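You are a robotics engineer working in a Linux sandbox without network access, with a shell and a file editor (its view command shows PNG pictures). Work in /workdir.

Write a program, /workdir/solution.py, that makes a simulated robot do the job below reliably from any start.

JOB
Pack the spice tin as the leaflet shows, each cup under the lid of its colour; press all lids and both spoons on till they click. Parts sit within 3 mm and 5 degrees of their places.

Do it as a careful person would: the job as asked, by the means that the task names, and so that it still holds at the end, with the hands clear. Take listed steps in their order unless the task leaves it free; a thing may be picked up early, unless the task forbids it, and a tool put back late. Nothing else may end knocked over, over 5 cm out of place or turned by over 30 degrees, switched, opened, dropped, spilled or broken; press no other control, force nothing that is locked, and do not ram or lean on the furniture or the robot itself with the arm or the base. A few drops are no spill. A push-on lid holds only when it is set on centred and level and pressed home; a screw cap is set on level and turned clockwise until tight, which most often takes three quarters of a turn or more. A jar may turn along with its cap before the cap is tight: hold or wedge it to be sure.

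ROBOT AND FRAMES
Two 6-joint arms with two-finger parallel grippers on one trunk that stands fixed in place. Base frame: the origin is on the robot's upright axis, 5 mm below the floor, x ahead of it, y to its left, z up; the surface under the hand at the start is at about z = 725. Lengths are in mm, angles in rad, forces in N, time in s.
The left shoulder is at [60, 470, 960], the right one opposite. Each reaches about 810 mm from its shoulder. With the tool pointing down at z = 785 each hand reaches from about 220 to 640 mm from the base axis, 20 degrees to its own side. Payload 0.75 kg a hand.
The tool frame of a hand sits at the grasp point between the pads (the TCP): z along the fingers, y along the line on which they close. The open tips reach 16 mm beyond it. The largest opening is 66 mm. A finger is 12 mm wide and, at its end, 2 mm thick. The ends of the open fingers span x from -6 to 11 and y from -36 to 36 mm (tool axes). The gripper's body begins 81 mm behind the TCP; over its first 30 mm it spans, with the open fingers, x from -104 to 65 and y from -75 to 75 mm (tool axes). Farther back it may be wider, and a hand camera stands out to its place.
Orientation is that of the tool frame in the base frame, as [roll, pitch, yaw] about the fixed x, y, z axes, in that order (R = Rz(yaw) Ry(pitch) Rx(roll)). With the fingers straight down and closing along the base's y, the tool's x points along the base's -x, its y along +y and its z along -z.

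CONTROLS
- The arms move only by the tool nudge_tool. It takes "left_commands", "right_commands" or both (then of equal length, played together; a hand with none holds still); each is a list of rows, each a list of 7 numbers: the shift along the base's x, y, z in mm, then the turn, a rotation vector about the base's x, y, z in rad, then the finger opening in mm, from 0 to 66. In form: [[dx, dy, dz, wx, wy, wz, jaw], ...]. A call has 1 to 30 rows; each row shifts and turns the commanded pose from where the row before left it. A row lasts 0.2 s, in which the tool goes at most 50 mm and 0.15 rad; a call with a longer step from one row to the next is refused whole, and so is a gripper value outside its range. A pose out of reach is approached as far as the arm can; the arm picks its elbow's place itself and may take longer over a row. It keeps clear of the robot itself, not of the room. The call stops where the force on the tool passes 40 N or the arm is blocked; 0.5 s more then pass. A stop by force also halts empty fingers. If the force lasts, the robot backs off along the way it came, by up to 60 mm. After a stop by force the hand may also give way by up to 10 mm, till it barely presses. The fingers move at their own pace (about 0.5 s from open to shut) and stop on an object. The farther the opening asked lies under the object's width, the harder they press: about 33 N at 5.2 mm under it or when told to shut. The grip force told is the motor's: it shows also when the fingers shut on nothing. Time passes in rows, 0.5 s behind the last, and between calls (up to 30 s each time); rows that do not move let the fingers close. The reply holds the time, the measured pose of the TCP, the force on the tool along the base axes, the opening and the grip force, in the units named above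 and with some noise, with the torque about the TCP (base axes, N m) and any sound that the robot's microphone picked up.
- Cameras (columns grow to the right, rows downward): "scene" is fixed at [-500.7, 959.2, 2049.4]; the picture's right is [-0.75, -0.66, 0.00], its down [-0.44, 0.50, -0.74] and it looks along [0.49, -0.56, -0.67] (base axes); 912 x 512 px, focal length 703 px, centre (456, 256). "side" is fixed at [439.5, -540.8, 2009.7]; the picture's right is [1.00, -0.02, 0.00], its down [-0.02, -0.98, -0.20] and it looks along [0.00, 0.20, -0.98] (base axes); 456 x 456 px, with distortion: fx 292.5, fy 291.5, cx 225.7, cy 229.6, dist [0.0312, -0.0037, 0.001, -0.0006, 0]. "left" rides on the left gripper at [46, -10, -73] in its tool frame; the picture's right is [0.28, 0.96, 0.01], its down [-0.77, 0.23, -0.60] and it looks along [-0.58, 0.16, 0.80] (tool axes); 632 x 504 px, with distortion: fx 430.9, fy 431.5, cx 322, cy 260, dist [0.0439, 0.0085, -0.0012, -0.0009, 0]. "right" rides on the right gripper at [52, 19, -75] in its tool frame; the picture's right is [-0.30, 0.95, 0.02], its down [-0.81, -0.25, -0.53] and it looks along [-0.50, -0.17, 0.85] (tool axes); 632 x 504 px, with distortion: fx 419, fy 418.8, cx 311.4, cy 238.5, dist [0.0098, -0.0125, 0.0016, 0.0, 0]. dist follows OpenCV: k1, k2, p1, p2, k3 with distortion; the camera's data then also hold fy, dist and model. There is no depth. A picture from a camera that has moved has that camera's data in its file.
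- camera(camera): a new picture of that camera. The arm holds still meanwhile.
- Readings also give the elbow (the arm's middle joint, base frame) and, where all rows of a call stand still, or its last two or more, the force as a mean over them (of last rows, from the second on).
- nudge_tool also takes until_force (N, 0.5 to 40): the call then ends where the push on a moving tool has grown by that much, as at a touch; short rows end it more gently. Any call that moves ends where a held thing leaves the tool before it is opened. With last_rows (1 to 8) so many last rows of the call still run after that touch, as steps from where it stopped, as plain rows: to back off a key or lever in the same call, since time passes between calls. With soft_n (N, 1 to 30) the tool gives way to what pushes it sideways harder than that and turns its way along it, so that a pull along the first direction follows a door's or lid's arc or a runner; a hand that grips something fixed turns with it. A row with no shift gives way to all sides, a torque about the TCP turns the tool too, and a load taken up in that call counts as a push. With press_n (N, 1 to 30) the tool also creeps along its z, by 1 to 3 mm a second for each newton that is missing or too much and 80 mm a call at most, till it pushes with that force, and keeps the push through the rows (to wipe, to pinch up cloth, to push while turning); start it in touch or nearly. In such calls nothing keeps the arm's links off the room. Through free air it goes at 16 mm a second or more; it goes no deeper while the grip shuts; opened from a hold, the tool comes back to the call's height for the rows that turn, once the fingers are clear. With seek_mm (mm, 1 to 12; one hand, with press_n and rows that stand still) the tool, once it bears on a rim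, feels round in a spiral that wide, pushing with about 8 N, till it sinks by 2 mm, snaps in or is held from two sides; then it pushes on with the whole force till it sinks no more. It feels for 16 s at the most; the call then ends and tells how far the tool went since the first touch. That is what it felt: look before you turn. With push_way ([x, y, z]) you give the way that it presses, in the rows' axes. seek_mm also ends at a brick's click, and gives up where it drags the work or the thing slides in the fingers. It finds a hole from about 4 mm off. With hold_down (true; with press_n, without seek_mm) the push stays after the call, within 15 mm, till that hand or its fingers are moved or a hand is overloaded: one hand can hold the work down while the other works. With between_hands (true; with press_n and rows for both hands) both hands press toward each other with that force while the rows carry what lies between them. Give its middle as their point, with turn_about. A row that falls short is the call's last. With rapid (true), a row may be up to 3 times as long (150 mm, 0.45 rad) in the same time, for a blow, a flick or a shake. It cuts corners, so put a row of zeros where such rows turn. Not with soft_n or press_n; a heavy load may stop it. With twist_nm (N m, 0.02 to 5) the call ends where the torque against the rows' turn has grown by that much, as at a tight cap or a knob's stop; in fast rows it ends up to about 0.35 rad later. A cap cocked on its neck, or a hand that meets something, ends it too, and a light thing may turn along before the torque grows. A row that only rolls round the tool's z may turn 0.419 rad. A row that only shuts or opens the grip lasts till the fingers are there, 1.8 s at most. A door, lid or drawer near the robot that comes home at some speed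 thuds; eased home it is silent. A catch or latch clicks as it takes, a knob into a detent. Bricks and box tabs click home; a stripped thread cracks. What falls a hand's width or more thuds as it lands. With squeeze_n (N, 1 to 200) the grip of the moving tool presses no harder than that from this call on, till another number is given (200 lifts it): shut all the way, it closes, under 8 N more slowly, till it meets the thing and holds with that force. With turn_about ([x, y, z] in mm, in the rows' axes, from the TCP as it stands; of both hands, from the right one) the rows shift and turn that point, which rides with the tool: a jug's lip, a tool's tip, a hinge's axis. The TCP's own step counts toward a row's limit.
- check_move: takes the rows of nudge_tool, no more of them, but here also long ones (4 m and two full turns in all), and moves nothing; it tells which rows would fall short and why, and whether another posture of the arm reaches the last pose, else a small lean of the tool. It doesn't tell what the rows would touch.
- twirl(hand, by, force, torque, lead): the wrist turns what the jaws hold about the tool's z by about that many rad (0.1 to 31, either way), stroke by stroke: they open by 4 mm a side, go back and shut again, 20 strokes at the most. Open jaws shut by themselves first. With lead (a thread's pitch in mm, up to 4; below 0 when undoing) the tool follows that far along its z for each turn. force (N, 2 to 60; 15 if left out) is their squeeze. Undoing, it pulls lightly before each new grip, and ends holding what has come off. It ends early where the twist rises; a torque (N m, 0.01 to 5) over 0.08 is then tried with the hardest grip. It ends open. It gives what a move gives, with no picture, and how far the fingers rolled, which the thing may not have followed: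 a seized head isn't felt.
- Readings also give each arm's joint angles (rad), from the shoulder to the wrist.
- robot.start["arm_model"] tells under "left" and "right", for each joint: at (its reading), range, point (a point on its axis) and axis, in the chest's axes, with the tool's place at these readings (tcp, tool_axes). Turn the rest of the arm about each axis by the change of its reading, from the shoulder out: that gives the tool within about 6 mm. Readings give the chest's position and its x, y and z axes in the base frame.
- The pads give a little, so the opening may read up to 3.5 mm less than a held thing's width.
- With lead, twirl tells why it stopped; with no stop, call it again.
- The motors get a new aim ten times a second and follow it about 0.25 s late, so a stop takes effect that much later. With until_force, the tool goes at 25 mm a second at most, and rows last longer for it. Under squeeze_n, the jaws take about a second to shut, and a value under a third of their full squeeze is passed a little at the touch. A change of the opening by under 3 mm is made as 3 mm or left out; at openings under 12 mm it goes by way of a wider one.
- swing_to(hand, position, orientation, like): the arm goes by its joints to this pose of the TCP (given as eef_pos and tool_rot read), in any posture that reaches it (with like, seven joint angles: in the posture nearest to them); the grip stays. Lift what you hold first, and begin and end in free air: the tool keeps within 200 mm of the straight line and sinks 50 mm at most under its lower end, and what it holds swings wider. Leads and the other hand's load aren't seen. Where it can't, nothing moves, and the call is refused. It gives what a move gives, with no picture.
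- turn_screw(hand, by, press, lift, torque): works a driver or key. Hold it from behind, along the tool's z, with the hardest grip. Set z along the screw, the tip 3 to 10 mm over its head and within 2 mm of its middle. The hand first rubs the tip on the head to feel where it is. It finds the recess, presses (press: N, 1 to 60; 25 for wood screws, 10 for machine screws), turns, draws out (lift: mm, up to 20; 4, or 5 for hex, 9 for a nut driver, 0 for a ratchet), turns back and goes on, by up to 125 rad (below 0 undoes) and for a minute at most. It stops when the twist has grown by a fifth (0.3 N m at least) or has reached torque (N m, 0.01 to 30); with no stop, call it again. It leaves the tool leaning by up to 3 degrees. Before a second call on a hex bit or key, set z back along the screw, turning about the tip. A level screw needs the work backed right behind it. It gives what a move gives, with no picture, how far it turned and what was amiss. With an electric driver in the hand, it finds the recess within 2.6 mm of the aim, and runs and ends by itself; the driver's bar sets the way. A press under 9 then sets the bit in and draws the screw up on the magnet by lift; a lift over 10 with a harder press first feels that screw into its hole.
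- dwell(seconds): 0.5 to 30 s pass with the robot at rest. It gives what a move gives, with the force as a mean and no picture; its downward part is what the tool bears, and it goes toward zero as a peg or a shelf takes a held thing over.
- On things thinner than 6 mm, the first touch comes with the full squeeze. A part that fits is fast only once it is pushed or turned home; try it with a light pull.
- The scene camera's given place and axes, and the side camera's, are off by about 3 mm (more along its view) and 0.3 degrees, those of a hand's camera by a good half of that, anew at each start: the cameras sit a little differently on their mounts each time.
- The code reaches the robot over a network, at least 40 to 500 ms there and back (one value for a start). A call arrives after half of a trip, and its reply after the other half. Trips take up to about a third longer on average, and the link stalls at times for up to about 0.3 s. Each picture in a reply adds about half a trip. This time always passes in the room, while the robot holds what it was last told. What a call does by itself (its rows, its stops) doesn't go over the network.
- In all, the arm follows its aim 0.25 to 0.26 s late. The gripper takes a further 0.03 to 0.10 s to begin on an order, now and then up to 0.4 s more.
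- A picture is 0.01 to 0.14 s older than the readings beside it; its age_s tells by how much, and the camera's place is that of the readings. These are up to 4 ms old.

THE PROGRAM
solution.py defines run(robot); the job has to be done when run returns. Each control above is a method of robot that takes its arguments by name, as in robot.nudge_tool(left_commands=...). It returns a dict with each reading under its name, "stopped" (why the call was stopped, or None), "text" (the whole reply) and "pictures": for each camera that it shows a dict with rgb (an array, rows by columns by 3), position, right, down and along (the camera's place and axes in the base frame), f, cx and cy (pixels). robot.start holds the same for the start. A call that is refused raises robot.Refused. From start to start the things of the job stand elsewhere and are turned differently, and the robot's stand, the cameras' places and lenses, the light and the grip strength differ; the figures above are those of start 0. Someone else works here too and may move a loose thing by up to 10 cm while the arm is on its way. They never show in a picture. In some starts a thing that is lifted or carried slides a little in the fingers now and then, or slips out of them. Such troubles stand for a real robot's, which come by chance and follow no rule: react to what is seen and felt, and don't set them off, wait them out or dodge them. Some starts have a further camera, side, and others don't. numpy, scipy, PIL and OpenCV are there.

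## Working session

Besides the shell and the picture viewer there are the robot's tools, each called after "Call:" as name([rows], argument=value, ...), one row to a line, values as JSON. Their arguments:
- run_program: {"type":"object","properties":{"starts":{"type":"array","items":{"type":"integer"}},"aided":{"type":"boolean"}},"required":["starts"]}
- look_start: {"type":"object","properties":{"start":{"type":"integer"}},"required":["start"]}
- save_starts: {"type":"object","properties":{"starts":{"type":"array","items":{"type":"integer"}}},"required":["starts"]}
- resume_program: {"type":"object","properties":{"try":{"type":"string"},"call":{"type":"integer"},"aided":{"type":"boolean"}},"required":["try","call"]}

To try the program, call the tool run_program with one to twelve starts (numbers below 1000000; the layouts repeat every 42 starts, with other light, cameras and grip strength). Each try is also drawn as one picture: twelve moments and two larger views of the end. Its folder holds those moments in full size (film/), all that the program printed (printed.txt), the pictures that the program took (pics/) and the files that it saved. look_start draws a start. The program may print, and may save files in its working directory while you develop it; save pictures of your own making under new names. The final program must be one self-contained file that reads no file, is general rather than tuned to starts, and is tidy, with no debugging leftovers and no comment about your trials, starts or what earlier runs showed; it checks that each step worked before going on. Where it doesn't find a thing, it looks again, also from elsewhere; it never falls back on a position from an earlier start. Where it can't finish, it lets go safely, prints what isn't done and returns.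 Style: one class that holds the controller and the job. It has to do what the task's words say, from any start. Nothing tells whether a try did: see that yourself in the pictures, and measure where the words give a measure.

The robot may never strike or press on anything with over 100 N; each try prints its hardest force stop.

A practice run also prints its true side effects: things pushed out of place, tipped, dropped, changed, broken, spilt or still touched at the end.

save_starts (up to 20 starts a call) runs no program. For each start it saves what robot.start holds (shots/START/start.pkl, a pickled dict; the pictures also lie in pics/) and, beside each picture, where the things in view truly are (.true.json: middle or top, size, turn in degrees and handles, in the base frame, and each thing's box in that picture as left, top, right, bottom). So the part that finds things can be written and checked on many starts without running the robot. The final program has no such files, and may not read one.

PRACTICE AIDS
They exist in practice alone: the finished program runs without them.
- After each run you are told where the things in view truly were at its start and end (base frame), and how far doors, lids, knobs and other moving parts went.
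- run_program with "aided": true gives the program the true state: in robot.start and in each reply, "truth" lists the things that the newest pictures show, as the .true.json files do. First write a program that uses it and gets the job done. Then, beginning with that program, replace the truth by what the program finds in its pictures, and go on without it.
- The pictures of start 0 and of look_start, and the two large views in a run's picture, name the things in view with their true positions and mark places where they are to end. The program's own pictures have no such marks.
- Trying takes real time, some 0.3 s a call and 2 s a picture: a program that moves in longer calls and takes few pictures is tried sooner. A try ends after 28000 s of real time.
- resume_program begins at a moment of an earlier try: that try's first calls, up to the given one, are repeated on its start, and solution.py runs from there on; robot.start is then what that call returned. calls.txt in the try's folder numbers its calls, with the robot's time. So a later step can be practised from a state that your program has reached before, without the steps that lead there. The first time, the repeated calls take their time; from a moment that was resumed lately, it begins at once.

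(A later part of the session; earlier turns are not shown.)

View /workdir/v/a.png

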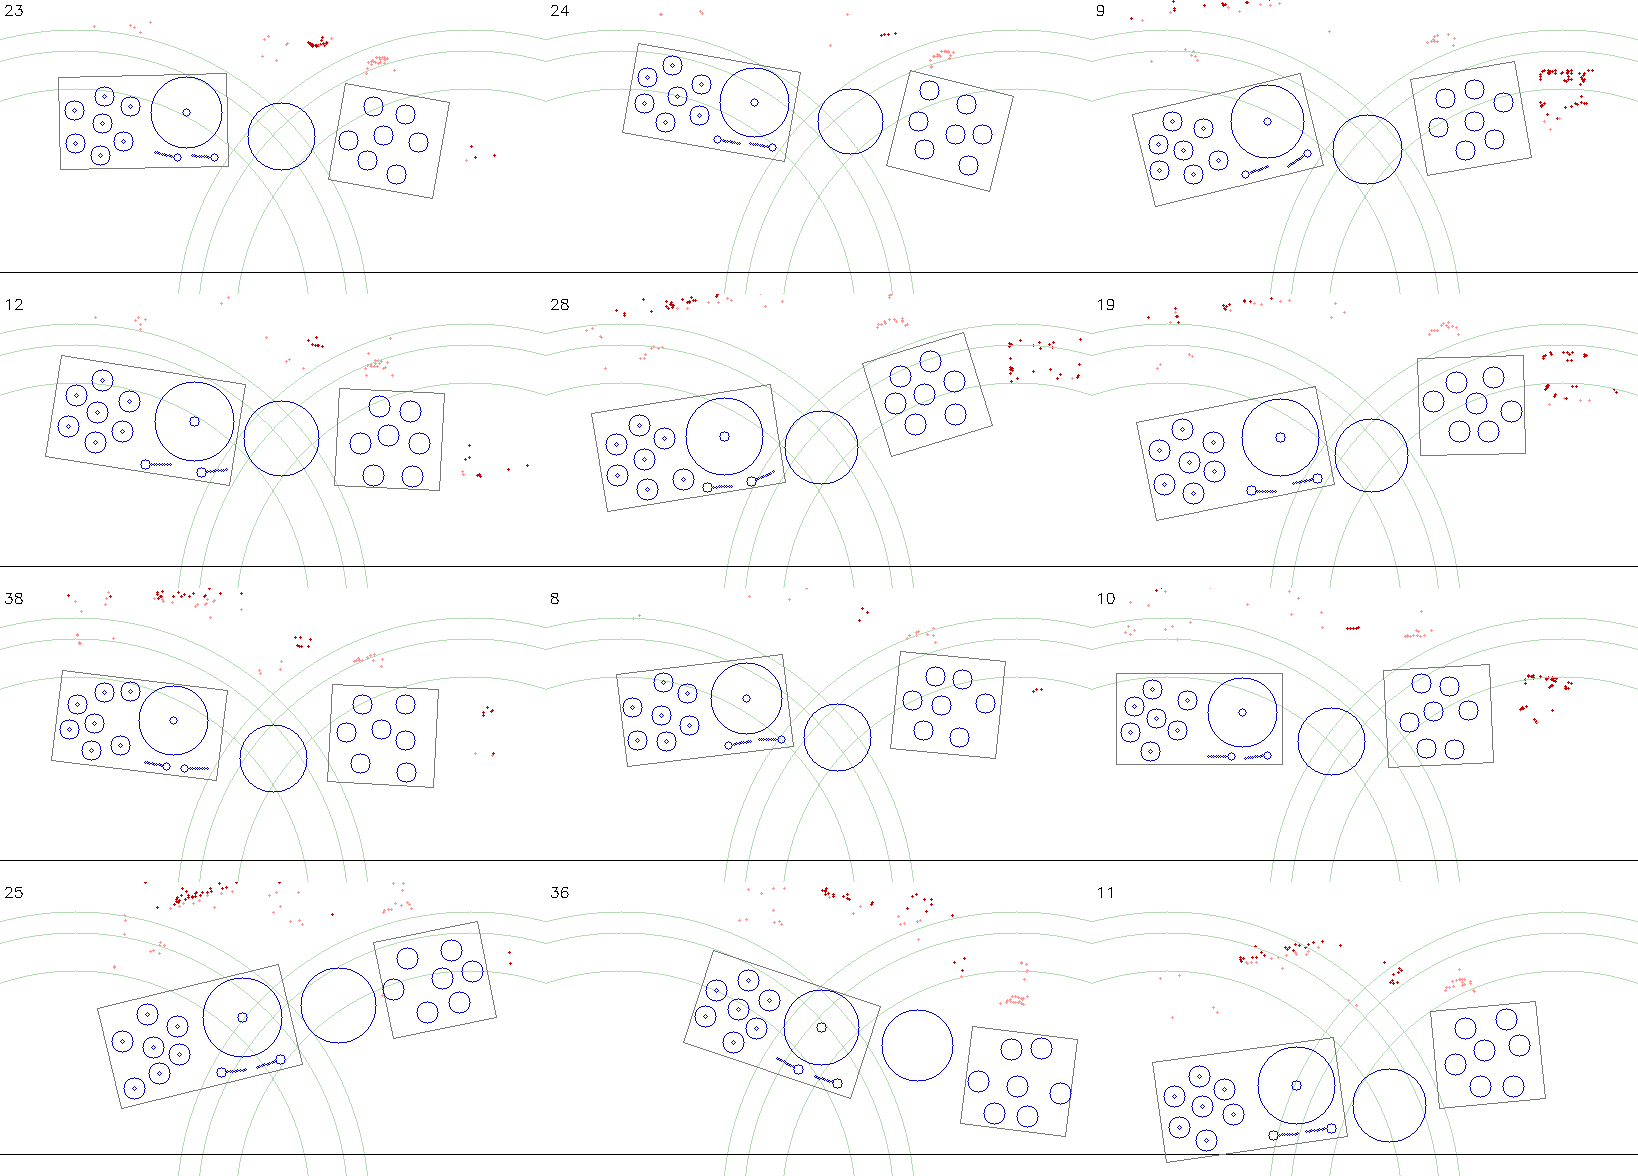

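```bash
cd /workdir && wc -l src/*.py dev/*.py && cat src/a_head.py src/b_geom.py src/c_calib.py
```

```text
    33 src/a_head.py
   230 src/b_geom.py
   104 src/c_calib.py
   164 src/d_vision.py
    68 src/e_parts.py
   119 src/g_control.py
   152 src/h_see.py
   131 src/i_plan.py
   214 src/j_skills.py
   104 src/k_job.py
    16 dev/a_fric.py
    64 dev/ba0.py
     4 dev/build.py
     7 dev/ed.py
    21 dev/fing.py
    14 dev/fing2.py
    20 dev/fing3.py
    48 dev/fit0.py
    16 dev/kp.py
    67 dev/lib0.py
    31 dev/mock.py
    82 dev/off.py
    22 dev/plot.py
    16 dev/t1.py
    43 dev/t2.py
    26 dev/t3.py
    30 dev/t4.py
    11 dev/t5.py
    28 dev/t6.py
    40 dev/tomo.py
    20 dev/top.py
    17 dev/x_chk.py
    13 dev/x_cups.py
    73 dev/x_dev.py
    21 dev/x_fric.py
    20 dev/x_glass.py
    27 dev/x_id.py
    18 dev/x_in.py
     9 dev/x_job.py
    28 dev/x_lid.py
    22 dev/x_spoon.py
    30 dev/x_surv.py
    13 dev/x_surv2.py
  2236 total
"""Packs the spice tin with two soft arms that are guided by their hand cameras."""
from itertools import product

import cv2
import numpy as np
from scipy import sparse
from scipy.optimize import linear_sum_assignment
from scipy.sparse.csgraph import connected_components
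from scipy.spatial import ConvexHull, cKDTree
from scipy.spatial.transform import Rotation

HANDS = ("right", "left")
JOINTS = [0, 1, 3, 4, 5, 6]  # the readings list a seventh joint that cannot move
UP = np.array([0.0, 0.0, 1.0])
OPEN = 66.0
REACH = 590.0  # of the wrist from the shoulder
EASY_REACH = 570.0  # beyond this, the joints' friction reads as nearly enough force to stop the arm
HIGH = 1085.0  # a tool at this height clears everything on the table
STAND = (182.0, 815.0, 28.0)  # the robot's own plate: its front edge, middle height and half thickness
DETOUR = 4.0  # what setting a part down on its way costs, in the planner's measure of awkwardness
HOPELESS = 150.0  # a carry that costs more is not tried
STIFFNESS = 1000.0 * np.array([200, 265, 400, 150, 100, 100])  # of the joints, in N mm a radian
TIP = np.array([3.0, 0.0, 16.5])  # the point between the fingertips, in tool axes
# Sections of a finger: z, its edges in x, and its faces in y from half the opening.
FINGER = np.array([[16.5, -2.0, 8.0, 0.15, 2.3], [-38.5, -21.5, 19.3, 5.5, 25.5],
                   [-49.0, -25.5, 30.0, 6.5, 27.5], [-61.0, -29.0, 30.0, 7.0, 28.0]])


class Record:
    """A bundle of named values."""

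    def __init__(self, **values):
        self.__dict__.update(values)


# ---------------------------------------------------------------- geometry

def turn(vector):
    """Rotation matrix of a rotation vector."""
    return cv2.Rodrigues(np.asarray(vector, float))[0]


def turn_of(matrix):
    """Rotation vector of a rotation matrix."""
    return Rotation.from_matrix(matrix).as_rotvec()


def norm(a):
    return np.linalg.norm(a, axis=-1)


def wrap(angle):
    return (angle + np.pi) % (2 * np.pi) - np.pi


def way(angle):
    """Level unit vectors for headings."""
    return np.stack([np.cos(angle), np.sin(angle), np.zeros(np.shape(angle))], -1)


def heading_of(vector):
    return np.arctan2(vector[..., 1], vector[..., 0])


def tool_axes(heading, lean):
    """Fingers down with their tips swung by lean toward heading; they close level, across it."""
    return turn(UP * heading) @ turn([0, -lean, 0]) @ np.diag([-1.0, 1.0, -1.0])


def forward(arm, q):
    """Tool place, tool axes and Jacobian at the joint angles q."""
    R, t = np.eye(3), np.zeros(3)
    axes, points = np.empty((6, 3)), np.empty((6, 3))
    for i, (axis, point, angle) in enumerate(zip(arm.hinges, arm.points, q - arm.q0)):
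        axes[i], points[i] = R @ axis, R @ point + t
        R = R @ turn(axis * angle)
        t = points[i] - R @ point
    p = R @ arm.p0 + t
    return p, R @ arm.R0, np.vstack([np.cross(axes, p - points).T, axes.T])


def inverse(arm, p, R, seed, any_heading=False):
    """Joint angles near the seed that come closest to the tool pose."""
    q, weight = seed.copy(), np.array([1, 1, 1, 300, 300, 0.0 if any_heading else 150.0])
    for _ in range(80):
        at, axes, J = forward(arm, q)
        rest = R @ axes.T
        miss = np.r_[p - at, rest[2, 1], -rest[2, 0], np.arctan2(rest[1, 0] - rest[0, 1], rest[0, 0] + rest[1, 1])]
        J = J * weight[:, None]
        step = np.linalg.solve(J.T @ J + 30 * np.eye(6), J.T @ (miss * weight) + 5 * (seed - q))
        q = np.clip(q + step / max(1, np.abs(step).max() / 0.25), *arm.limits)
        if norm(step) < 1e-4:
            break
    return q


def posture(arm, p, R):
    """Rough joint angles for a tool pose, with the elbow up and the forearm unrolled."""
    wrist = p - arm.tool_length * R[:, 2] - arm.shoulder
    heading, rise = heading_of(wrist), np.arcsin(wrist[2] / norm(wrist))
    bend = np.arccos(min(norm(wrist) / arm.span, 0.99))
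    dip = np.arctan2(-R[2, 2], R[:, 2] @ way(heading))
    return np.array([arm.side * heading, np.pi / 2 - bend - rise - arm.straight, arm.straight + 2 * bend, 0,
                     dip - bend + rise, arm.side * wrap(heading + np.pi / 2 - heading_of(R[:, 1]))])


def bearing(arm, place):
    return heading_of(place - arm.shoulder)


def stretch(arm, p, R):
    """How far the wrist lies from the shoulder at a tool pose."""
    return norm(p - arm.tool_length * R[..., 2] - arm.shoulder)


def in_reach(arm, p, R, reach=EASY_REACH):
    """A tool place, drawn toward the shoulder as far as the arm needs."""
    for _ in range(200):
        if stretch(arm, p, R) > reach:
            p = p - 2 * way(bearing(arm, p))
    return p


def lean_for(arm, lean):
    """The given lean, unless the arm has a load to keep level."""
    return np.arctan2(-arm.hold_axes[0, 2], -arm.hold_axes[2, 2]) if arm.load else lean


def holds(arm):
    """Whether a load still keeps the fingers from where they were sent."""
    return arm.load is not None and abs(arm.width - arm.jaw) > 2.5


def gaze(arm, spot, height, swing, lean):
    """A tool pose at a given height whose camera has the spot in sight, beside the fingers."""
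    axes = tool_axes(bearing(arm, spot) + swing * arm.side, lean_for(arm, lean))
    ray, eye = axes @ arm.eye_axes @ [0, -0.2, 1], axes @ arm.eye
    place = spot + ray * (height + eye[2] - spot[2]) / ray[2] - eye
    place[0] = max(place[0], 260)
    return in_reach(arm, place, axes), axes


def lead(arm, q, sense):
    """How far each joint's aim lies ahead of the joint while it moves in the given sense."""
    lever = np.abs(forward(arm, q)[2][2]) / 500
    friction = np.array([0.0015, 0.004 + 0.015 * lever[1], 0.004, 0.001, 0.003, 0.0015])
    return sense * friction - lever * [0, 0.024, 0.011, 0, 0, 0]


def arm_of(start, hand):
    """The record of one arm: its model, its calibration and what it was last told."""
    model, chest = start["arm_model"][hand], np.array(start["chest position"])
    axes = np.array(model["axis"])[JOINTS]
    arm = Record(hand=hand, q0=np.array(model["at"])[JOINTS], hinges=axes / norm(axes)[:, None],
                 points=np.array(model["point"])[JOINTS] + chest, p0=np.array(model["tcp"]) + chest,
                 R0=turn(turn_of(np.array(model["tool_axes"]).T)),
                 limits=np.array(model["range"])[JOINTS].T + [[0.02], [-0.02]])
    arm.shoulder, elbow, wrist = arm.points[[1, 2, 4]]
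    arm.side = -np.sign(arm.shoulder[1])  # the left arm mirrors the right one
    upper, fore = elbow - arm.shoulder, wrist - elbow
    arm.straight = arm.q0[2] - np.arccos(upper @ fore / norm(upper) / norm(fore))
    arm.limits[0, 2] = arm.straight + 0.25
    arm.span, arm.tool_length = norm(upper) + norm(fore), norm(arm.p0 - wrist)
    place, lens = camera_pose(start["pictures"][hand])
    arm.eye, arm.eye_axes = arm.R0.T @ (place - arm.p0), arm.R0.T @ lens
    arm.errors = np.zeros(12)  # joint zeros, then the camera's shift and turn on its bracket
    arm.q, arm.aim, arm.sense = arm.q0.copy(), arm.q0.copy(), np.zeros(6)
    arm.jaw, arm.width, arm.load, arm.parked = OPEN, OPEN, None, False
    return arm


def joints_of(arm, reply):
    """The joint readings, sharpened by the finer reading of the tool's place."""
    q = np.array(reply[arm.hand + "_joint angles"])[JOINTS]
    p, R, J = forward(arm, q)
    read = Rotation.from_euler("xyz", reply[arm.hand + "_tool_rot"]).as_matrix()
    weight = np.repeat([1 / 0.1, 1 / 0.0006], 3)
    miss, J = np.r_[reply[arm.hand + "_eef_pos"] - p, turn_of(read @ R.T)] * weight, J * weight[:, None]
    return q + np.linalg.solve(J.T @ J + np.eye(6) / 0.0006 ** 2, J.T @ miss)


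# ---------------------------------------------------------------- cameras

def camera_pose(picture):
    axes = np.c_[picture["right"], picture["down"], picture["along"]]
    return np.array(picture["position"], float), turn(turn_of(axes))


def view_of(picture, arm):
    """A hand's picture, freed of distortion, with the joint angles at which it was taken."""
    f, rgb = picture["f"], np.ascontiguousarray(picture["rgb"])
    K = np.array([[f, 0, picture["cx"]], [0, picture.get("fy", f), picture["cy"]], [0, 0, 1]], float)
    maps = cv2.initUndistortRectifyMap(K, np.array(picture.get("dist", np.zeros(5)), float), None, K,
                                       rgb.shape[1::-1], cv2.CV_32FC1)
    inside = np.pad(np.ones(np.subtract(rgb.shape[:2], 6), np.uint8), 3)
    view = Record(rgb=cv2.remap(rgb, *maps, cv2.INTER_CUBIC, borderMode=cv2.BORDER_REPLICATE).astype(np.float32),
                  clear=cv2.remap(inside, *maps, cv2.INTER_NEAREST) & inside,
                  K=K, arm=arm, slop=np.zeros(6), q=arm.q.copy(), width=arm.width)
    place, lens = camera_pose(picture)
    p, R, J = forward(arm, view.q)
    axes = lens @ arm.eye_axes.T
    weight = np.repeat([1 / 0.1, 1 / 0.0004], 3)
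    miss, J = np.r_[place - axes @ arm.eye - p, turn_of(axes @ R.T)] * weight, J * weight[:, None]
    view.q += np.linalg.solve(J.T @ J + np.eye(6) / 0.001 ** 2, J.T @ miss)
    pose_view(view)
    return view


def pose_view(view):
    """Puts the tool and the camera of a view where the calibration says that they were."""
    arm = view.arm
    p, axes, view.J = forward(arm, view.q + arm.errors[:6])
    view.p, view.axes = p + view.slop[:3], turn(view.slop[3:]) @ axes
    eye, lens = bracket(arm)
    view.C, view.R = view.p + view.axes @ eye, view.axes @ lens


def bracket(arm):
    """The calibrated place and axes of a hand's camera in its tool frame."""
    twist = turn(arm.errors[9:])
    return twist @ arm.eye + arm.errors[6:9], twist @ arm.eye_axes


def project(view, points):
    local = (points - view.C) @ view.R @ view.K.T
    return np.clip(local[..., :2] / np.maximum(local[..., 2:], 1.0), -20000, 20000)


def hide(view, corners, margin):
    """Marks what a convex body covers in a view as not to be looked at."""
    hull = cv2.convexHull(project(view, corners).round().astype(np.int32))
    cv2.fillConvexPoly(view.clear, hull, 0)
    cv2.polylines(view.clear, [hull], True, 0, 2 * margin + 1)


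def finger_corners(opening):
    """Corners by finger, section and corner, in tool axes."""
    return np.array([[[(x, side * (y + opening / 2), cut[0]) for x in cut[1:3] for y in cut[3:]]
                      for cut in FINGER] for side in (-1, 1)])


def hand_points(opening):
    """Points on the fingers and on the gripper's body, in tool axes."""
    corners = finger_corners(opening)
    corners = np.concatenate([corners, corners[:, :, 1::2].mean(2, keepdims=True)], 2)
    shares = np.linspace(0, 1, 14)[:, None, None, None] ** 1.3
    fingers = corners[:, 0] + shares * (corners[:, 1] - corners[:, 0])
    body = [(x, y * half, z) for x, half, z in ((70, 38, -55), (38, 80, -65), (0, 80, -65), (-38, 80, -65), (-108, 40, -70))
            for y in (-1, -0.5, 0, 0.5, 1)]
    return np.vstack([fingers.reshape(-1, 3), corners[:, 2:].reshape(-1, 3), body])


def hide_fingers(view, margin):
    for finger in finger_corners(view.width) @ view.axes.T + view.p:
        for i in range(len(finger) - 1):
            hide(view, np.vstack(finger[i:i + 2]), margin)


def sample(view, pixels):
    """Colours at a grid of pixels, and which of them are in sight."""
    pixels = pixels.astype(np.float32)
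    return (cv2.remap(view.rgb, pixels, None, cv2.INTER_LINEAR, borderMode=cv2.BORDER_REPLICATE),
            cv2.remap(view.clear, pixels, None, cv2.INTER_NEAREST) > 0)


# ---------------------------------------------------------------- calibration

def find_features(view):
    sift = cv2.SIFT_create(1200, contrastThreshold=0.012, enable_precise_upscale=True)
    spots, looks = sift.detectAndCompute(view.rgb.mean(2).astype(np.uint8), view.clear)
    small = [i for i, spot in enumerate(spots) if spot.size < 10]
    view.spots, view.looks, view.matches = np.zeros((0, 2)), np.zeros((0, 128), np.float32), {}
    if small:
        view.spots = (np.array([spots[i].pt for i in small]) - view.K[:2, 2]) / np.diag(view.K)[:2]
        view.looks = np.sqrt(looks[small] / np.maximum(looks[small].sum(1, keepdims=True), 1))


def match_features(a, b):
    """Pairs of indices of the features that two views have in common."""
    nothing = np.zeros((0, 2), int)
    if min(len(a.spots), len(b.spots)) < 15:
        return nothing
    alike, each = a.looks @ b.looks.T, np.arange(len(a.spots))
    best = np.argpartition(-alike, 1, axis=1)[:, :2]
    apart = np.sqrt(np.maximum(2 - 2 * alike[each[:, None], best], 0))
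    pairs = np.c_[each, best[:, 0]][(apart[:, 0] < 0.78 * apart[:, 1]) & (alike.argmax(0)[best[:, 0]] == each)]
    if len(pairs) < 15:
        return nothing
    fits = cv2.findEssentialMat(a.spots[pairs[:, 0]], b.spots[pairs[:, 1]], np.eye(3), cv2.RANSAC, 0.99, 0.003)[1]
    return pairs[fits[:, 0] > 0] if fits is not None and fits.sum() >= 12 else nothing


def feature_tracks(views):
    """For each sighting of a shared feature: its view, its feature and its place in the view."""
    for view in views:
        if not hasattr(view, "spots"):
            find_features(view)
    first = np.cumsum([0] + [len(view.spots) for view in views])
    links = []
    for i, view in enumerate(views):
        for j in range(i):
            if j not in view.matches:
                view.matches[j] = match_features(view, views[j])
            links.append(view.matches[j] + [first[i], first[j]])
    links = np.vstack(links)
    graph = sparse.coo_matrix((np.ones(len(links)), links.T), shape=(first[-1], first[-1]))
    track = connected_components(graph, directed=False)[1]
    shared = np.bincount(track)[track] >= 2
    return (np.repeat(np.arange(len(views)), np.diff(first))[shared],
            np.unique(track[shared], return_inverse=True)[1], np.vstack([v.spots for v in views])[shared])


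def block_rows(blocks, columns, count):
    """A sparse matrix with one block in each row of blocks."""
    n, height, width = blocks.shape
    return sparse.bsr_matrix((blocks, columns, np.arange(n + 1)), shape=(n * height, count * width)).tocsr()


def calibrate(arms, views):
    """Fits the joints' zeros and the cameras' brackets to the views. Returns the points seen."""
    seen_in, track, spots = feature_tracks(views)
    count, size = track.max() + 1, 12 * len(arms)
    prior = np.r_[np.tile(np.repeat([0.008, 0.04, 1.7, 0.003], 3), len(arms)),
                  np.tile(np.repeat([0.15, 0.0005], 3), len(views))] ** -2.0
    trust = np.ones(len(track))
    for pixels in (60, 40, 25, 15, 10, 6, 4, 2.5, 1.5, 1, 0.8, 0.7, 0.6, 0.6, 0.6, 0.6):
        C, R = np.array([v.C for v in views])[seen_in], np.array([v.R for v in views])[seen_in]
        rays = np.einsum("nij,nj->ni", R, np.c_[spots, np.ones(len(spots))])
        rays /= norm(rays)[:, None]
        across = (np.eye(3) - rays[:, :, None] * rays[:, None]) * (trust[:, None, None] + 1e-6)
        normal, pull = np.tile(1e-12 * np.eye(3), (count, 1, 1)), np.zeros((count, 3, 1))
        np.add.at(normal, track, across)
        np.add.at(pull, track, across @ C[:, :, None])
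        points = np.linalg.solve(normal, pull)[:, :, 0]
        reach = points[track] - C
        local = np.einsum("ni,nij->nj", reach, R)
        depth = np.clip(local[:, 2], 50, 900)
        miss = 400 * (spots - local[:, :2] / depth[:, None])
        trust = (300 / depth) ** 2 / (1 + (norm(miss) / pixels) ** 2) ** 2
        weight = (depth == local[:, 2]) / (1 + (norm(miss) / pixels) ** 2) / max(0.3, pixels / 10)
        slope = np.zeros((len(track), 2, 3))
        slope[:, 0, 0] = slope[:, 1, 1] = 1
        slope[:, :, 2] = -local[:, :2] / depth[:, None]
        slope = (400 * weight / depth)[:, None, None] * slope @ R.transpose(0, 2, 1)
        by_view = block_rows(np.concatenate([-slope, np.cross(slope, reach[:, None])], 2), seen_in, len(views))
        by_point = block_rows(slope, track, count)
        firm = np.tile(1e-9 * np.eye(3), (count, 1, 1))
        np.add.at(firm, track, slope.transpose(0, 2, 1) @ slope)
        spread = np.linalg.inv(firm)
        tie = by_view.T @ by_point
        lean_on, rest = tie @ block_rows(spread, np.arange(count), count), (miss * weight[:, None]).ravel()
        chain = np.zeros((6 * len(views), len(prior)))
        for i, view in enumerate(views):
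            carry, at = np.eye(6), 12 * HANDS.index(view.arm.hand)
            carry[:3, 3:] = np.cross(np.eye(3), view.C - view.p).T
            chain[6 * i:6 * i + 6, at:at + 12] = carry @ np.c_[view.J, np.kron(np.eye(2), view.axes)]
            chain[6 * i:6 * i + 6, size + 6 * i:size + 6 * i + 6] = carry
        state = np.concatenate([arm.errors for arm in arms] + [view.slop for view in views])
        state += np.linalg.solve(chain.T @ (by_view.T @ by_view - lean_on @ tie.T).toarray() @ chain + np.diag(prior),
                                 chain.T @ (by_view.T @ rest - lean_on @ (by_point.T @ rest)) - prior * state)
        for arm, errors in zip(arms, state[:size].reshape(-1, 12)):
            arm.errors = errors
        for view, slop in zip(views, state[size:].reshape(-1, 6)):
            view.slop = slop
            pose_view(view)
    sure = (np.bincount(track, norm(miss) < 1) >= 3) & (np.trace(spread, axis1=1, axis2=2) < 4 ** 2)
    return points[sure]
```

```bash
cd /workdir && cat src/d_vision.py
```

```text
# ---------------------------------------------------------------- outlines
# An outline has one row for each point of an edge: place, tangent, and the depth of the side below it.
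# Where that side faces the camera, its lower edge is the one that stands out.

def ring(radius, height, side=0.0, x=0.0):
    angles = np.linspace(0, 2 * np.pi, int(14 * np.sqrt(radius)), endpoint=False)
    return np.c_[radius * way(angles) + [x, 0, height], way(angles + np.pi / 2), np.full(len(angles), side)]


def line(a, b, side=0.0, pitch=2.0):
    a, along = np.array(a, float), np.subtract(b, a)
    count = max(1, int(norm(along) / pitch))
    shares = (np.arange(count)[:, None] + 0.5) / count
    return np.c_[a + shares * along, np.tile(np.r_[along / norm(along), side], (count, 1))]


def box(x0, x1, y0, y1, height, side=0.0, pitch=2.0):
    corners = [(x0, y0, height), (x1, y0, height), (x1, y1, height), (x0, y1, height)]
    return np.vstack([line(corners[i - 1], corners[i], side, pitch) for i in range(4)])


def edge_profiles(view, outline, thing, reach, tin):
    """Edge strength across a thing's outline, and how its points move with the thing's pose and size."""
    offsets, tangents = thing.size * outline[:, :3] @ thing.axes.T, outline[:, 3:6] @ thing.axes.T
    facing = (np.cross(tangents, thing.axes[:, 2]) * (view.C - thing.at - offsets)).sum(1) > 0
    offsets = offsets - np.outer(facing * outline[:, 6] * thing.size, thing.axes[:, 2])
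    points = thing.at + offsets
    across = np.cross(points - view.C, tangents)
    across /= norm(across)[:, None]
    pixels = project(view, points)
    normal = (project(view, points + 0.1 * tangents) - pixels) @ [[0, 1], [-1, 0]]
    normal /= norm(normal)[:, None] + 1e-9
    across *= ((project(view, points + 0.1 * across) - pixels) * normal).sum(1, keepdims=True) / 0.1
    colours, seen = sample(view, pixels[:, None] + np.arange(-2 * reach, 2 * reach + 1)[:, None] / 2 * normal[:, None])
    strength = norm(cv2.filter2D(colours, -1, np.array([[-1, -2, -2, 0, 2, 2, 1]]) / 9)) * seen
    use = seen[:, 2 * reach]
    if tin is not None:
        rise = np.maximum(tin.at[2] + tin.kind.height * tin.size - points[:, 2:], 0) / (view.C[2] - points[:, 2:])
        use &= norm((points + rise * (view.C - points) - tin.at)[:, :2]) < BORE * tin.size - 0.5
    slope = np.c_[across, np.cross(offsets, across), (across * offsets).sum(1)]
    return strength[use], slope[use]


def fit(views, thing, slack, outline=None, tin=None):
    """Moves a thing onto its edges in the views. slack: how far its place, turn and size may be off.

    Returns the share of its visible outline that lies on edges, and how many outlines' worth was visible.
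    """
    outline = thing.kind.outline if outline is None else outline
    slack, state, random = np.array(slack, float), np.zeros(7), np.random.default_rng(0)
    at, axes, size, reach = thing.at, thing.axes, thing.size, 24
    steps = np.arange(-2 * reach, 2 * reach + 1) / 2
    for spread, blur in ((1.0, 2.0), (0.45, 1.2), (0.2, 0.7), (0, 1.5), (0, 1.0), (0, 0.7), (0, 0.6)):
        strength, slope = map(np.vstack, zip(*[edge_profiles(view, outline, thing, reach, tin) for view in views]))
        if len(slope) < 12:
            return 0.0, 0.0
        each, slope = np.arange(len(slope)), slope * slack
        stands_out = strength / (cv2.blur(strength, (19, 1)) + 2.0)
        if spread:
            tries = np.vstack([np.zeros(7), spread * random.normal(size=(1200, 7))])
            index = np.clip(2 * (tries @ slope.T + reach) + 0.5, 0, 4 * reach).astype(int)
            score = cv2.GaussianBlur(stands_out, (0, 1), 2 * blur)[each, index].mean(1)
            state += tries[np.argmax(score - 0.004 * ((state + tries) ** 2).sum(1))]
        else:
            below, above = np.roll(strength, 1, 1), np.roll(strength, -1, 1)
            peaks = stands_out * (strength > below) * (strength >= above)
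            best = np.argmax(peaks * np.exp(-0.5 * (steps / 1.5 / blur) ** 2), 1)
            miss = steps[best] + (0.25 * (above - below) / (np.abs(2 * strength - below - above) + 1e-6))[each, best]
            weight = np.minimum(peaks[each, best], 1.5) ** 2 / (1 + (miss / blur) ** 2) ** 2 / 2
            state += np.linalg.solve(slope.T * weight @ slope + np.eye(7), slope.T @ (weight * miss) - state)
        change = state * slack
        thing.at, thing.axes, thing.size = at + change[:3], turn(change[3:6]) @ axes, size * (1 + change[6])
    return np.mean((np.abs(miss) < 1) & (peaks[each, best] > 0.9)), len(slope) / len(outline)


def from_above(views, middle, half, step, heading=0.0):
    """Each view's colours and weights on a level grid whose columns run toward heading."""
    count = 2 * int(half / step) + 1
    span = step * np.c_[way(heading), way(heading + np.pi / 2)]
    corner, cells = middle - span.sum(1) * (count // 2), np.arange(count, dtype=np.float32)
    for view in views:
        H, flags = view.K @ view.R.T @ np.c_[span, corner - view.C], cv2.WARP_INVERSE_MAP
        seen = cv2.warpPerspective(view.clear, H, (count, count), flags=flags | cv2.INTER_NEAREST)
        seen = cv2.erode(seen, np.ones((3, 3))) * (H[2, 0] * cells + H[2, 1] * cells[:, None] + H[2, 2] > 0)
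        if seen.any():
            u, v, height = np.r_[(view.C - corner) @ span / step, view.C[2] - middle[2]].astype(np.float32)
            apart = (cells * step - u) ** 2 + (cells[:, None] * step - v) ** 2 + height ** 2
            yield (cv2.warpPerspective(view.rgb, H, (count, count), flags=flags | cv2.INTER_LINEAR),
                   seen * (height ** 2 / apart) ** 2 * 300 / height)


def edge_field(views, middle, half, step, heading=0.0):
    """Edges on a level grid, with their doubled angles as two layers; a third tells what is in sight."""
    total = np.zeros((2 * int(half / step) + 1,) * 2 + (3,), np.float32)
    for colours, weight in from_above(views, middle, half, step, heading):
        gx, gy = (cv2.Sobel(colours, -1, *order, scale=1 / 8) for order in ((1, 0), (0, 1)))
        xx, yy, xy = (cv2.transform(a * b, np.ones((1, 3))) for a, b in ((gx, gx), (gy, gy), (gx, gy)))
        share = weight / (xx + yy + 0.5 * cv2.blur(xx + yy, (5, 5)) + 9)
        total += cv2.merge([(xx - yy) * share, 2 * xy * share, weight])
    return total / (total[..., 2:] + 0.02)


def scan(field, outline, step, headings=(0.0,)):
    """For each cell of a field, how well an outline fits there, and at which heading."""
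    best, which, half = np.full(field.shape[:2], -1.0), np.zeros(field.shape[:2]), int(norm(outline[:, :2]).max() / step) + 2
    for heading in headings:
        kernel, angles = np.zeros((2 * half + 1, 2 * half + 1, 3), np.float32), 2 * (heading_of(outline[:, 3:]) + heading)
        column, row, _ = (outline[:, :3] @ turn(UP * heading).T / step + half).round().astype(int).T
        np.add.at(kernel, (row, column), np.c_[-np.cos(angles), -np.sin(angles), np.ones(len(angles))] / len(angles))
        a, b, seen = (cv2.filter2D(field[..., i], -1, kernel[..., i], borderType=cv2.BORDER_CONSTANT) for i in range(3))
        score = (a + b) / np.sqrt(np.maximum(seen, 0.3))
        which[score > best] = heading
        best = np.maximum(best, score)
    return best, which


def detect(views, kind, size, middle, half, count=1):
    """The likeliest places for things of a kind that stand at the height of middle, best first."""
    step, top, found = kind.step, middle + UP * kind.mark[0, 2] * size, []
    score, heading = scan(edge_field(views, top, half + kind.radius, step), kind.mark * size, step, kind.headings)
    cells = (np.arange(len(score)) - len(score) // 2) * step
    score[np.hypot(cells, cells[:, None]) > half] = -1
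    for _ in range(count):
        row, column = np.unravel_index(score.argmax(), score.shape)
        found.append(Record(kind=kind, size=size, at=middle + [cells[column], cells[row], 0],
                            axes=turn(UP * heading[row, column]), score=score[row, column]))
        score[np.hypot(cells - cells[column], cells[:, None] - cells[row]) < 1.35 * kind.radius] = -1
    return [thing for thing in found if thing.score > 0.1]


def fit_tray(views, tray):
    """Sets each side of a tray where its rim shows."""
    half = tray.kind.half * tray.size
    field = edge_field(views, tray.at + UP * tray.kind.height, half.max() + 40, 2.0, heading_of(tray.axes[:, 0]))[..., 0]
    cells, sides = (np.arange(len(field)) - len(field) // 2) * 2.0, []
    for lines, (across, along) in ((field, half), (-field.T, half[::-1])):
        rims = np.convolve(lines[np.abs(cells) < along - 30].mean(0), np.hanning(7) / 3, "same")
        sides.append([cells[np.argmax(rims - ((cells - side * (across - 6)) / 70) ** 2)] for side in (-1, 1)])
    tray.at, tray.half = tray.at + tray.axes[:, :2] @ np.mean(sides, 1), np.ptp(sides, 1) / 2 + 4


def nearest_views(views, thing, count=10):
    """The views that show most of a thing from closest by."""
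    spots = thing.at + thing.size * thing.kind.mark[None, ::4, :3] @ thing.axes.T
    return sorted(views, key=lambda view: -sample(view, project(view, spots))[1].mean() ** 2 / norm(view.C - thing.at))[:count]


def colour_of(views, thing):
    """Logarithm of a thing's colour, from the views that look most steeply at it."""
    spots = thing.at + thing.size * thing.kind.patch[:, :3] @ thing.axes.T
    steep = sorted(views, key=lambda view: (thing.at[2] - view.C[2]) / norm(thing.at - view.C))
    colours = np.vstack([colour[seen] for colour, seen in (sample(view, project(view, spots[None])) for view in steep)])
    return np.log(np.median(colours[:3 * len(spots)], 0) + 15) if len(colours) else np.zeros(3)


def sort_by_colour(things, colours):
    """For each of the given colours, the thing that has it, whatever the light."""
    seen, chosen = np.array([thing.colour for thing in things]), np.arange(len(colours))
    for _ in range(2):
        apart = norm(colours[:, None] - colours.mean(0) - seen + seen[chosen].mean(0))
        chosen = linear_sum_assignment(apart ** 2 - [thing.score for thing in things])[1]
    return [things[i] for i in chosen]
```

```bash
cd /workdir && cat src/e_parts.py src/g_control.py
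```

```text
# ---------------------------------------------------------------- the parts at their usual size

def kind_of(radius, height, mark, outline=None, step=1.0, headings=(0.0,), **more):
    """mark: the level edges that are searched for; outline: all edges that are fitted."""
    return Record(radius=radius, height=height, mark=mark, outline=mark if outline is None else outline,
                  step=step, headings=headings, **more)


def grip_of(x, height, ahead, width, room):
    """Where the fingertips hold, how far they go ahead as they lean, their opening there and what frees them."""
    return Record(x=x, height=height, ahead=ahead, width=width, room=room)


def drum(radius, foot, top, x=0.0):
    """The corners of an upright cylinder."""
    return np.vstack([ring(radius, z, x=x)[:, :3] for z in (foot, top)])


# patch: where the colour is read; solids: upright cylinders as x, radius and top; opaque: convex pieces;
# entry: how far a part sinks into its place; hook: x, radius and height at which shut fingers can draw it along.
# Packed cups leave no room for fingers, so they are held inside the rim.
BORE = 83.2
RING = 55.3  # from the tin's middle to that of an outer cup
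CLIP = 49.6  # from the glass lid's middle to that of a clip
CLIPS = np.vstack([box(-6.7, 6.7, y - 1.4, y + 1.4, 18.4, 4.0)
                   for y in (-CLIP - 5.85, -CLIP + 5.85, CLIP - 5.85, CLIP + 5.85)])
FRAME = [np.array([radius * way(angle + step) + UP * z for radius in (73, 92) for step in (0, np.pi / 12) for z in (8, 14)])
         for angle in np.arange(24) * np.pi / 12]
HANDLE = np.vstack([line((-35, -3.85, 10), (8, -3.85, 10), 9.2), line((8, 3.85, 10), (-35, 3.85, 10), 9.2),
                    line((-36, 3.3, 10), (-36, -3.3, 10), 9.2, 1.0)])
TIN = kind_of(86.5, 58.0, ring(85.8, 57.2), np.vstack([ring(85.8, 57.2), ring(BORE, 57.2)]), 2.0,
              patch=ring(30.0, 3.0), solids=[(0, 86.5, 58.0)], hook=(0, 66, 48))
CUP = kind_of(26.8, 36.0, ring(24.1, 36.0), np.vstack([ring(24.1, 36.0), ring(26.8, 36.0)]),
              patch=ring(9.0, 27.0), solids=[(0, 26.8, 36.0)], opaque=[drum(26.8, 0, 36)],
              entry=36.0, grip=grip_of(0, 31, 14, 39, -13))
LID = kind_of(26.5, 19.0, ring(26.5, 7.0), np.vstack([ring(26.45, 7.3, 1.0), ring(6.3, 18.4)]),
              patch=ring(20.0, 7.3), solids=[(0, 26.5, 7.3), (0, 6.5, 19.0)], opaque=[drum(26.5, 0, 7.3)],
              entry=4.0, grip=grip_of(0, 11, 4, 13, 14))
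GLASS = kind_of(91.0, 35.0, np.vstack([ring(73.0, 14.0), ring(88.2, 14.0)]),
                np.vstack([ring(73.0, 14.0), ring(88.2, 14.0), ring(11.8, 33.7, 19.5), CLIPS]), 2.0,
                patch=ring(80.0, 14.0), solids=[(0, 91.0, 14.0), (0, 12.0, 35.0)], opaque=FRAME + [drum(12, 14, 35)],
                entry=10.0, grip=grip_of(0, 21, 6, 24, 14))
GLASS_CLIPS = kind_of(60.0, 18.4, CLIPS, headings=np.arange(0, np.pi, 0.025))
SPOON = kind_of(36.0, 10.5, np.vstack([HANDLE, ring(11.9, 10.5, x=24), ring(9.8, 10.5, x=24)]),
                headings=np.arange(0, 2 * np.pi, 0.04), patch=line((-33, 0, 10), (10, 0, 10)),
                solids=[(24, 12.0, 10.5)] + [(x, 4.5, 10.0) for x in range(-32, 12, 6)],
                opaque=[drum(12, 0, 10.5, 24), np.vstack([HANDLE[:, :3], HANDLE[:, :3] * [1, 1, 0]])],
                entry=4.5, grip=grip_of(-14, 4, 2, 8, 12), hook=(24, 0, 6.5))
CUP_TRAY = kind_of(170.0, 14.0, np.vstack([box(-d, d, -d - 10, d + 10, 14.0, pitch=4.0) for d in (108, 112)]),
                   step=4.0, headings=np.arange(-0.7, 0.7, 0.025), half=np.array([116.0, 126.0]))
LID_TRAY = kind_of(240.0, 14.0, np.vstack([box(-d, d, -d - 94, d + 94, 14.0, pitch=4.0) for d in (108, 112)]),
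                   step=4.0, headings=np.arange(-0.7, 0.7, 0.02), half=np.array([115.0, 209.0]))

# The leaflet's order: the middle, then counter-clockwise from under a clip.
COLOURS = ("white", "yellow", "black", "red", "green", "orange", "brown")
CUP.colours = np.log(15.0 + np.array([(222, 217, 203), (209, 144, 14), (66, 51, 42), (158, 43, 27),
                                      (123, 141, 72), (174, 82, 30), (125, 93, 53)]))
LID.colours = np.log(15.0 + np.array([(219, 216, 199), (216, 183, 51), (74, 72, 66), (174, 68, 48),
                                      (85, 143, 82), (215, 122, 49), (141, 104, 70)]))
TRAY_FLOOR = 4.0
TIN_FLOOR = 4.0
LID_SEAT = 31.3  # a closed lid's foot above its cup's
GLASS_SEAT = 48.0  # the closed glass lid's foot above the tin's
SPOON_SEAT = 14.0  # a clipped spoon's foot above the glass lid's
HEADINGS = np.array([turn(UP * angle) for angle in np.arange(24) * np.pi / 12])
LEANS = np.array([tool_axes(0, lean) for lean in np.arange(-0.42, 0.85, 0.06)])


class Trouble(Exception):
    """A step did not work out."""


class Packer:
    """Moves the arms, keeps track of the parts and packs the tin."""

    def __init__(self, robot):
        self.robot = robot
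        self.arms = self.right, self.left = [arm_of(robot.start, hand) for hand in HANDS]
        self.views, self.parts, self.trays, self.clicks = [], [], [], 0
        self.read(robot.start)

    # ------------------------------------------------------------ the controller

    def read(self, reply):
        for arm in self.arms:
            arm.q, arm.width = joints_of(arm, reply), reply[arm.hand + "_gripper_width"]
            arm.p, arm.axes, arm.J = forward(arm, arm.q + arm.errors[:6])
            arm.force = np.array(reply[arm.hand + "_ft_force"])
        self.listen(reply)

    def listen(self, reply):
        self.clicks += any(sound in str(reply.get("heard")) for sound in ("snap", "click"))
        return reply

    def send(self, arm, aims):
        """Leads the commanded pose through the given joint angles."""
        rows, (p, R, _) = [], forward(arm, arm.aim)
        for aim in aims:
            at, axes, _ = forward(arm, aim)
            step = np.r_[at - p, turn_of(axes @ R.T)]
            parts = 1 + int(max(norm(step[:3]) / 49, norm(step[3:]) / 0.145))
            rows += [(step / parts).tolist() + [float(arm.jaw)]] * parts
            p, R = at, axes
        arm.aim, arm.parked = aims[-1], False
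        for first in range(0, len(rows), 30):
            reply = self.robot.nudge_tool(**{arm.hand + "_commands": rows[first:first + 30]})
            self.read(reply)
            if reply["stopped"]:
                arm.aim, arm.sense = arm.q, np.zeros(6)
                raise Trouble(f"the {arm.hand} arm was stopped: {reply['stopped']}")

    def follow(self, arm, path, rest=1):
        """Moves along joint angles, leading each joint by what its friction holds it back."""
        aims, q = [], arm.q
        spare = arm.aim - q - lead(arm, q, arm.sense)
        for goal in path:
            arm.sense = np.clip(arm.sense + (goal - q) / 0.0008, -1, 1)
            spare = spare * np.exp(-np.abs(goal - q) / 0.25)
            aims.append(goal + lead(arm, goal, arm.sense) + spare)
            q = goal
        self.send(arm, aims + aims[-1:] * rest)

    def move(self, arm, *legs, rest=1):
        """Goes in straight lines through legs of place, axes and millimetres a row."""
        path, q = [], arm.q + arm.errors[:6]
        for place, axes, pace in legs:
            p, R, _ = forward(arm, q)
            goal = inverse(arm, place, axes, q if norm(place - p) + 200 * norm(turn_of(axes @ R.T)) < 120
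                           else posture(arm, place, axes))
            count = 1 + int(max(norm(place - p), 300 * np.abs(goal - q)[3:].max()) / pace)
            for share in np.arange(1, count) / count:
                tilt = turn(share * np.cross(R[:, 2], axes[:, 2])) @ R
                path.append(inverse(arm, p + share * (place - p), tilt, q + share * (goal - q), any_heading=True))
            path.append(goal)
            q = goal
        self.follow(arm, [q - arm.errors[:6] for q in path], rest)
        if norm(arm.p - place) > 30:
            raise Trouble(f"the {arm.hand} arm fell short")

    def set_jaws(self, arm, opening):
        rows = 2 + int(abs(opening - arm.width) / 25)
        arm.jaw = min(opening, OPEN)
        self.send(arm, [arm.aim] * rows)

    def guide(self, arm, point, goal, axes, tolerance, tries=4):
        """Brings a point that rides with the tool down to a goal, correcting what the soft joints leave."""
        for _ in range(tries):
            at = arm.p + arm.axes @ point
            if norm((at - goal)[:2]) < tolerance and at[2] < goal[2] + 1.2:
                break
            R = axes if norm(turn_of(axes @ arm.axes.T)) > 0.012 else arm.axes
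            target = np.r_[goal[:2], np.clip(at[2] - 0.5, goal[2] - 2, goal[2])]
            self.move(arm, (target - R @ point, R, np.clip(norm(target - at) / 4, 3, 12)))
        return arm.p + arm.axes @ point - goal

    def rise(self, arm, height):
        """Lifts the tool, slowly and straight at first."""
        self.move(arm, (arm.p + UP * 12, arm.axes, 4),
                  (in_reach(arm, arm.p + UP * height, arm.axes, REACH), arm.axes, 20))

    def travel(self, arm, place, axes):
        """Goes to a pose over the top of the work, with the other arm out of the way."""
        self.park(self.arms[arm is self.right])
        level, pace = HIGH if arm.parked else self.table + 150, 32 if arm.load else 45
        legs = [(in_reach(arm, p * [1, 1, 0] + UP * level, R), R, pace)
                for p, R in ((arm.p, arm.axes), (place, axes)) if p[2] < level - 10]
        self.move(arm, *legs, (in_reach(arm, place, axes), axes, pace))

    def park(self, arm):
        if not arm.parked:
            heading, lean = 0.45 * arm.side, lean_for(arm, 0.0)
            self.move(arm, (in_reach(arm, arm.p * [1, 1, 0] + UP * HIGH, arm.axes), arm.axes, 45),
                      (arm.shoulder * [1, 1, 0] + 300 * way(heading) + UP * HIGH, tool_axes(heading, lean), 45))
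            arm.parked = True

    def synchronise(self, arm):
        """Sets the commanded pose, which cannot be read, to a known one."""
        aim = arm.q + lead(arm, arm.q, arm.sense)
        p, R, _ = forward(arm, aim)
        try:
            self.read(self.robot.swing_to(hand=arm.hand, position=p.tolist(), like=np.insert(aim, 2, 0).tolist(),
                                          orientation=Rotation.from_matrix(R).as_euler("xyz").tolist()))
            arm.aim = aim
        except self.robot.Refused:
            pass
```

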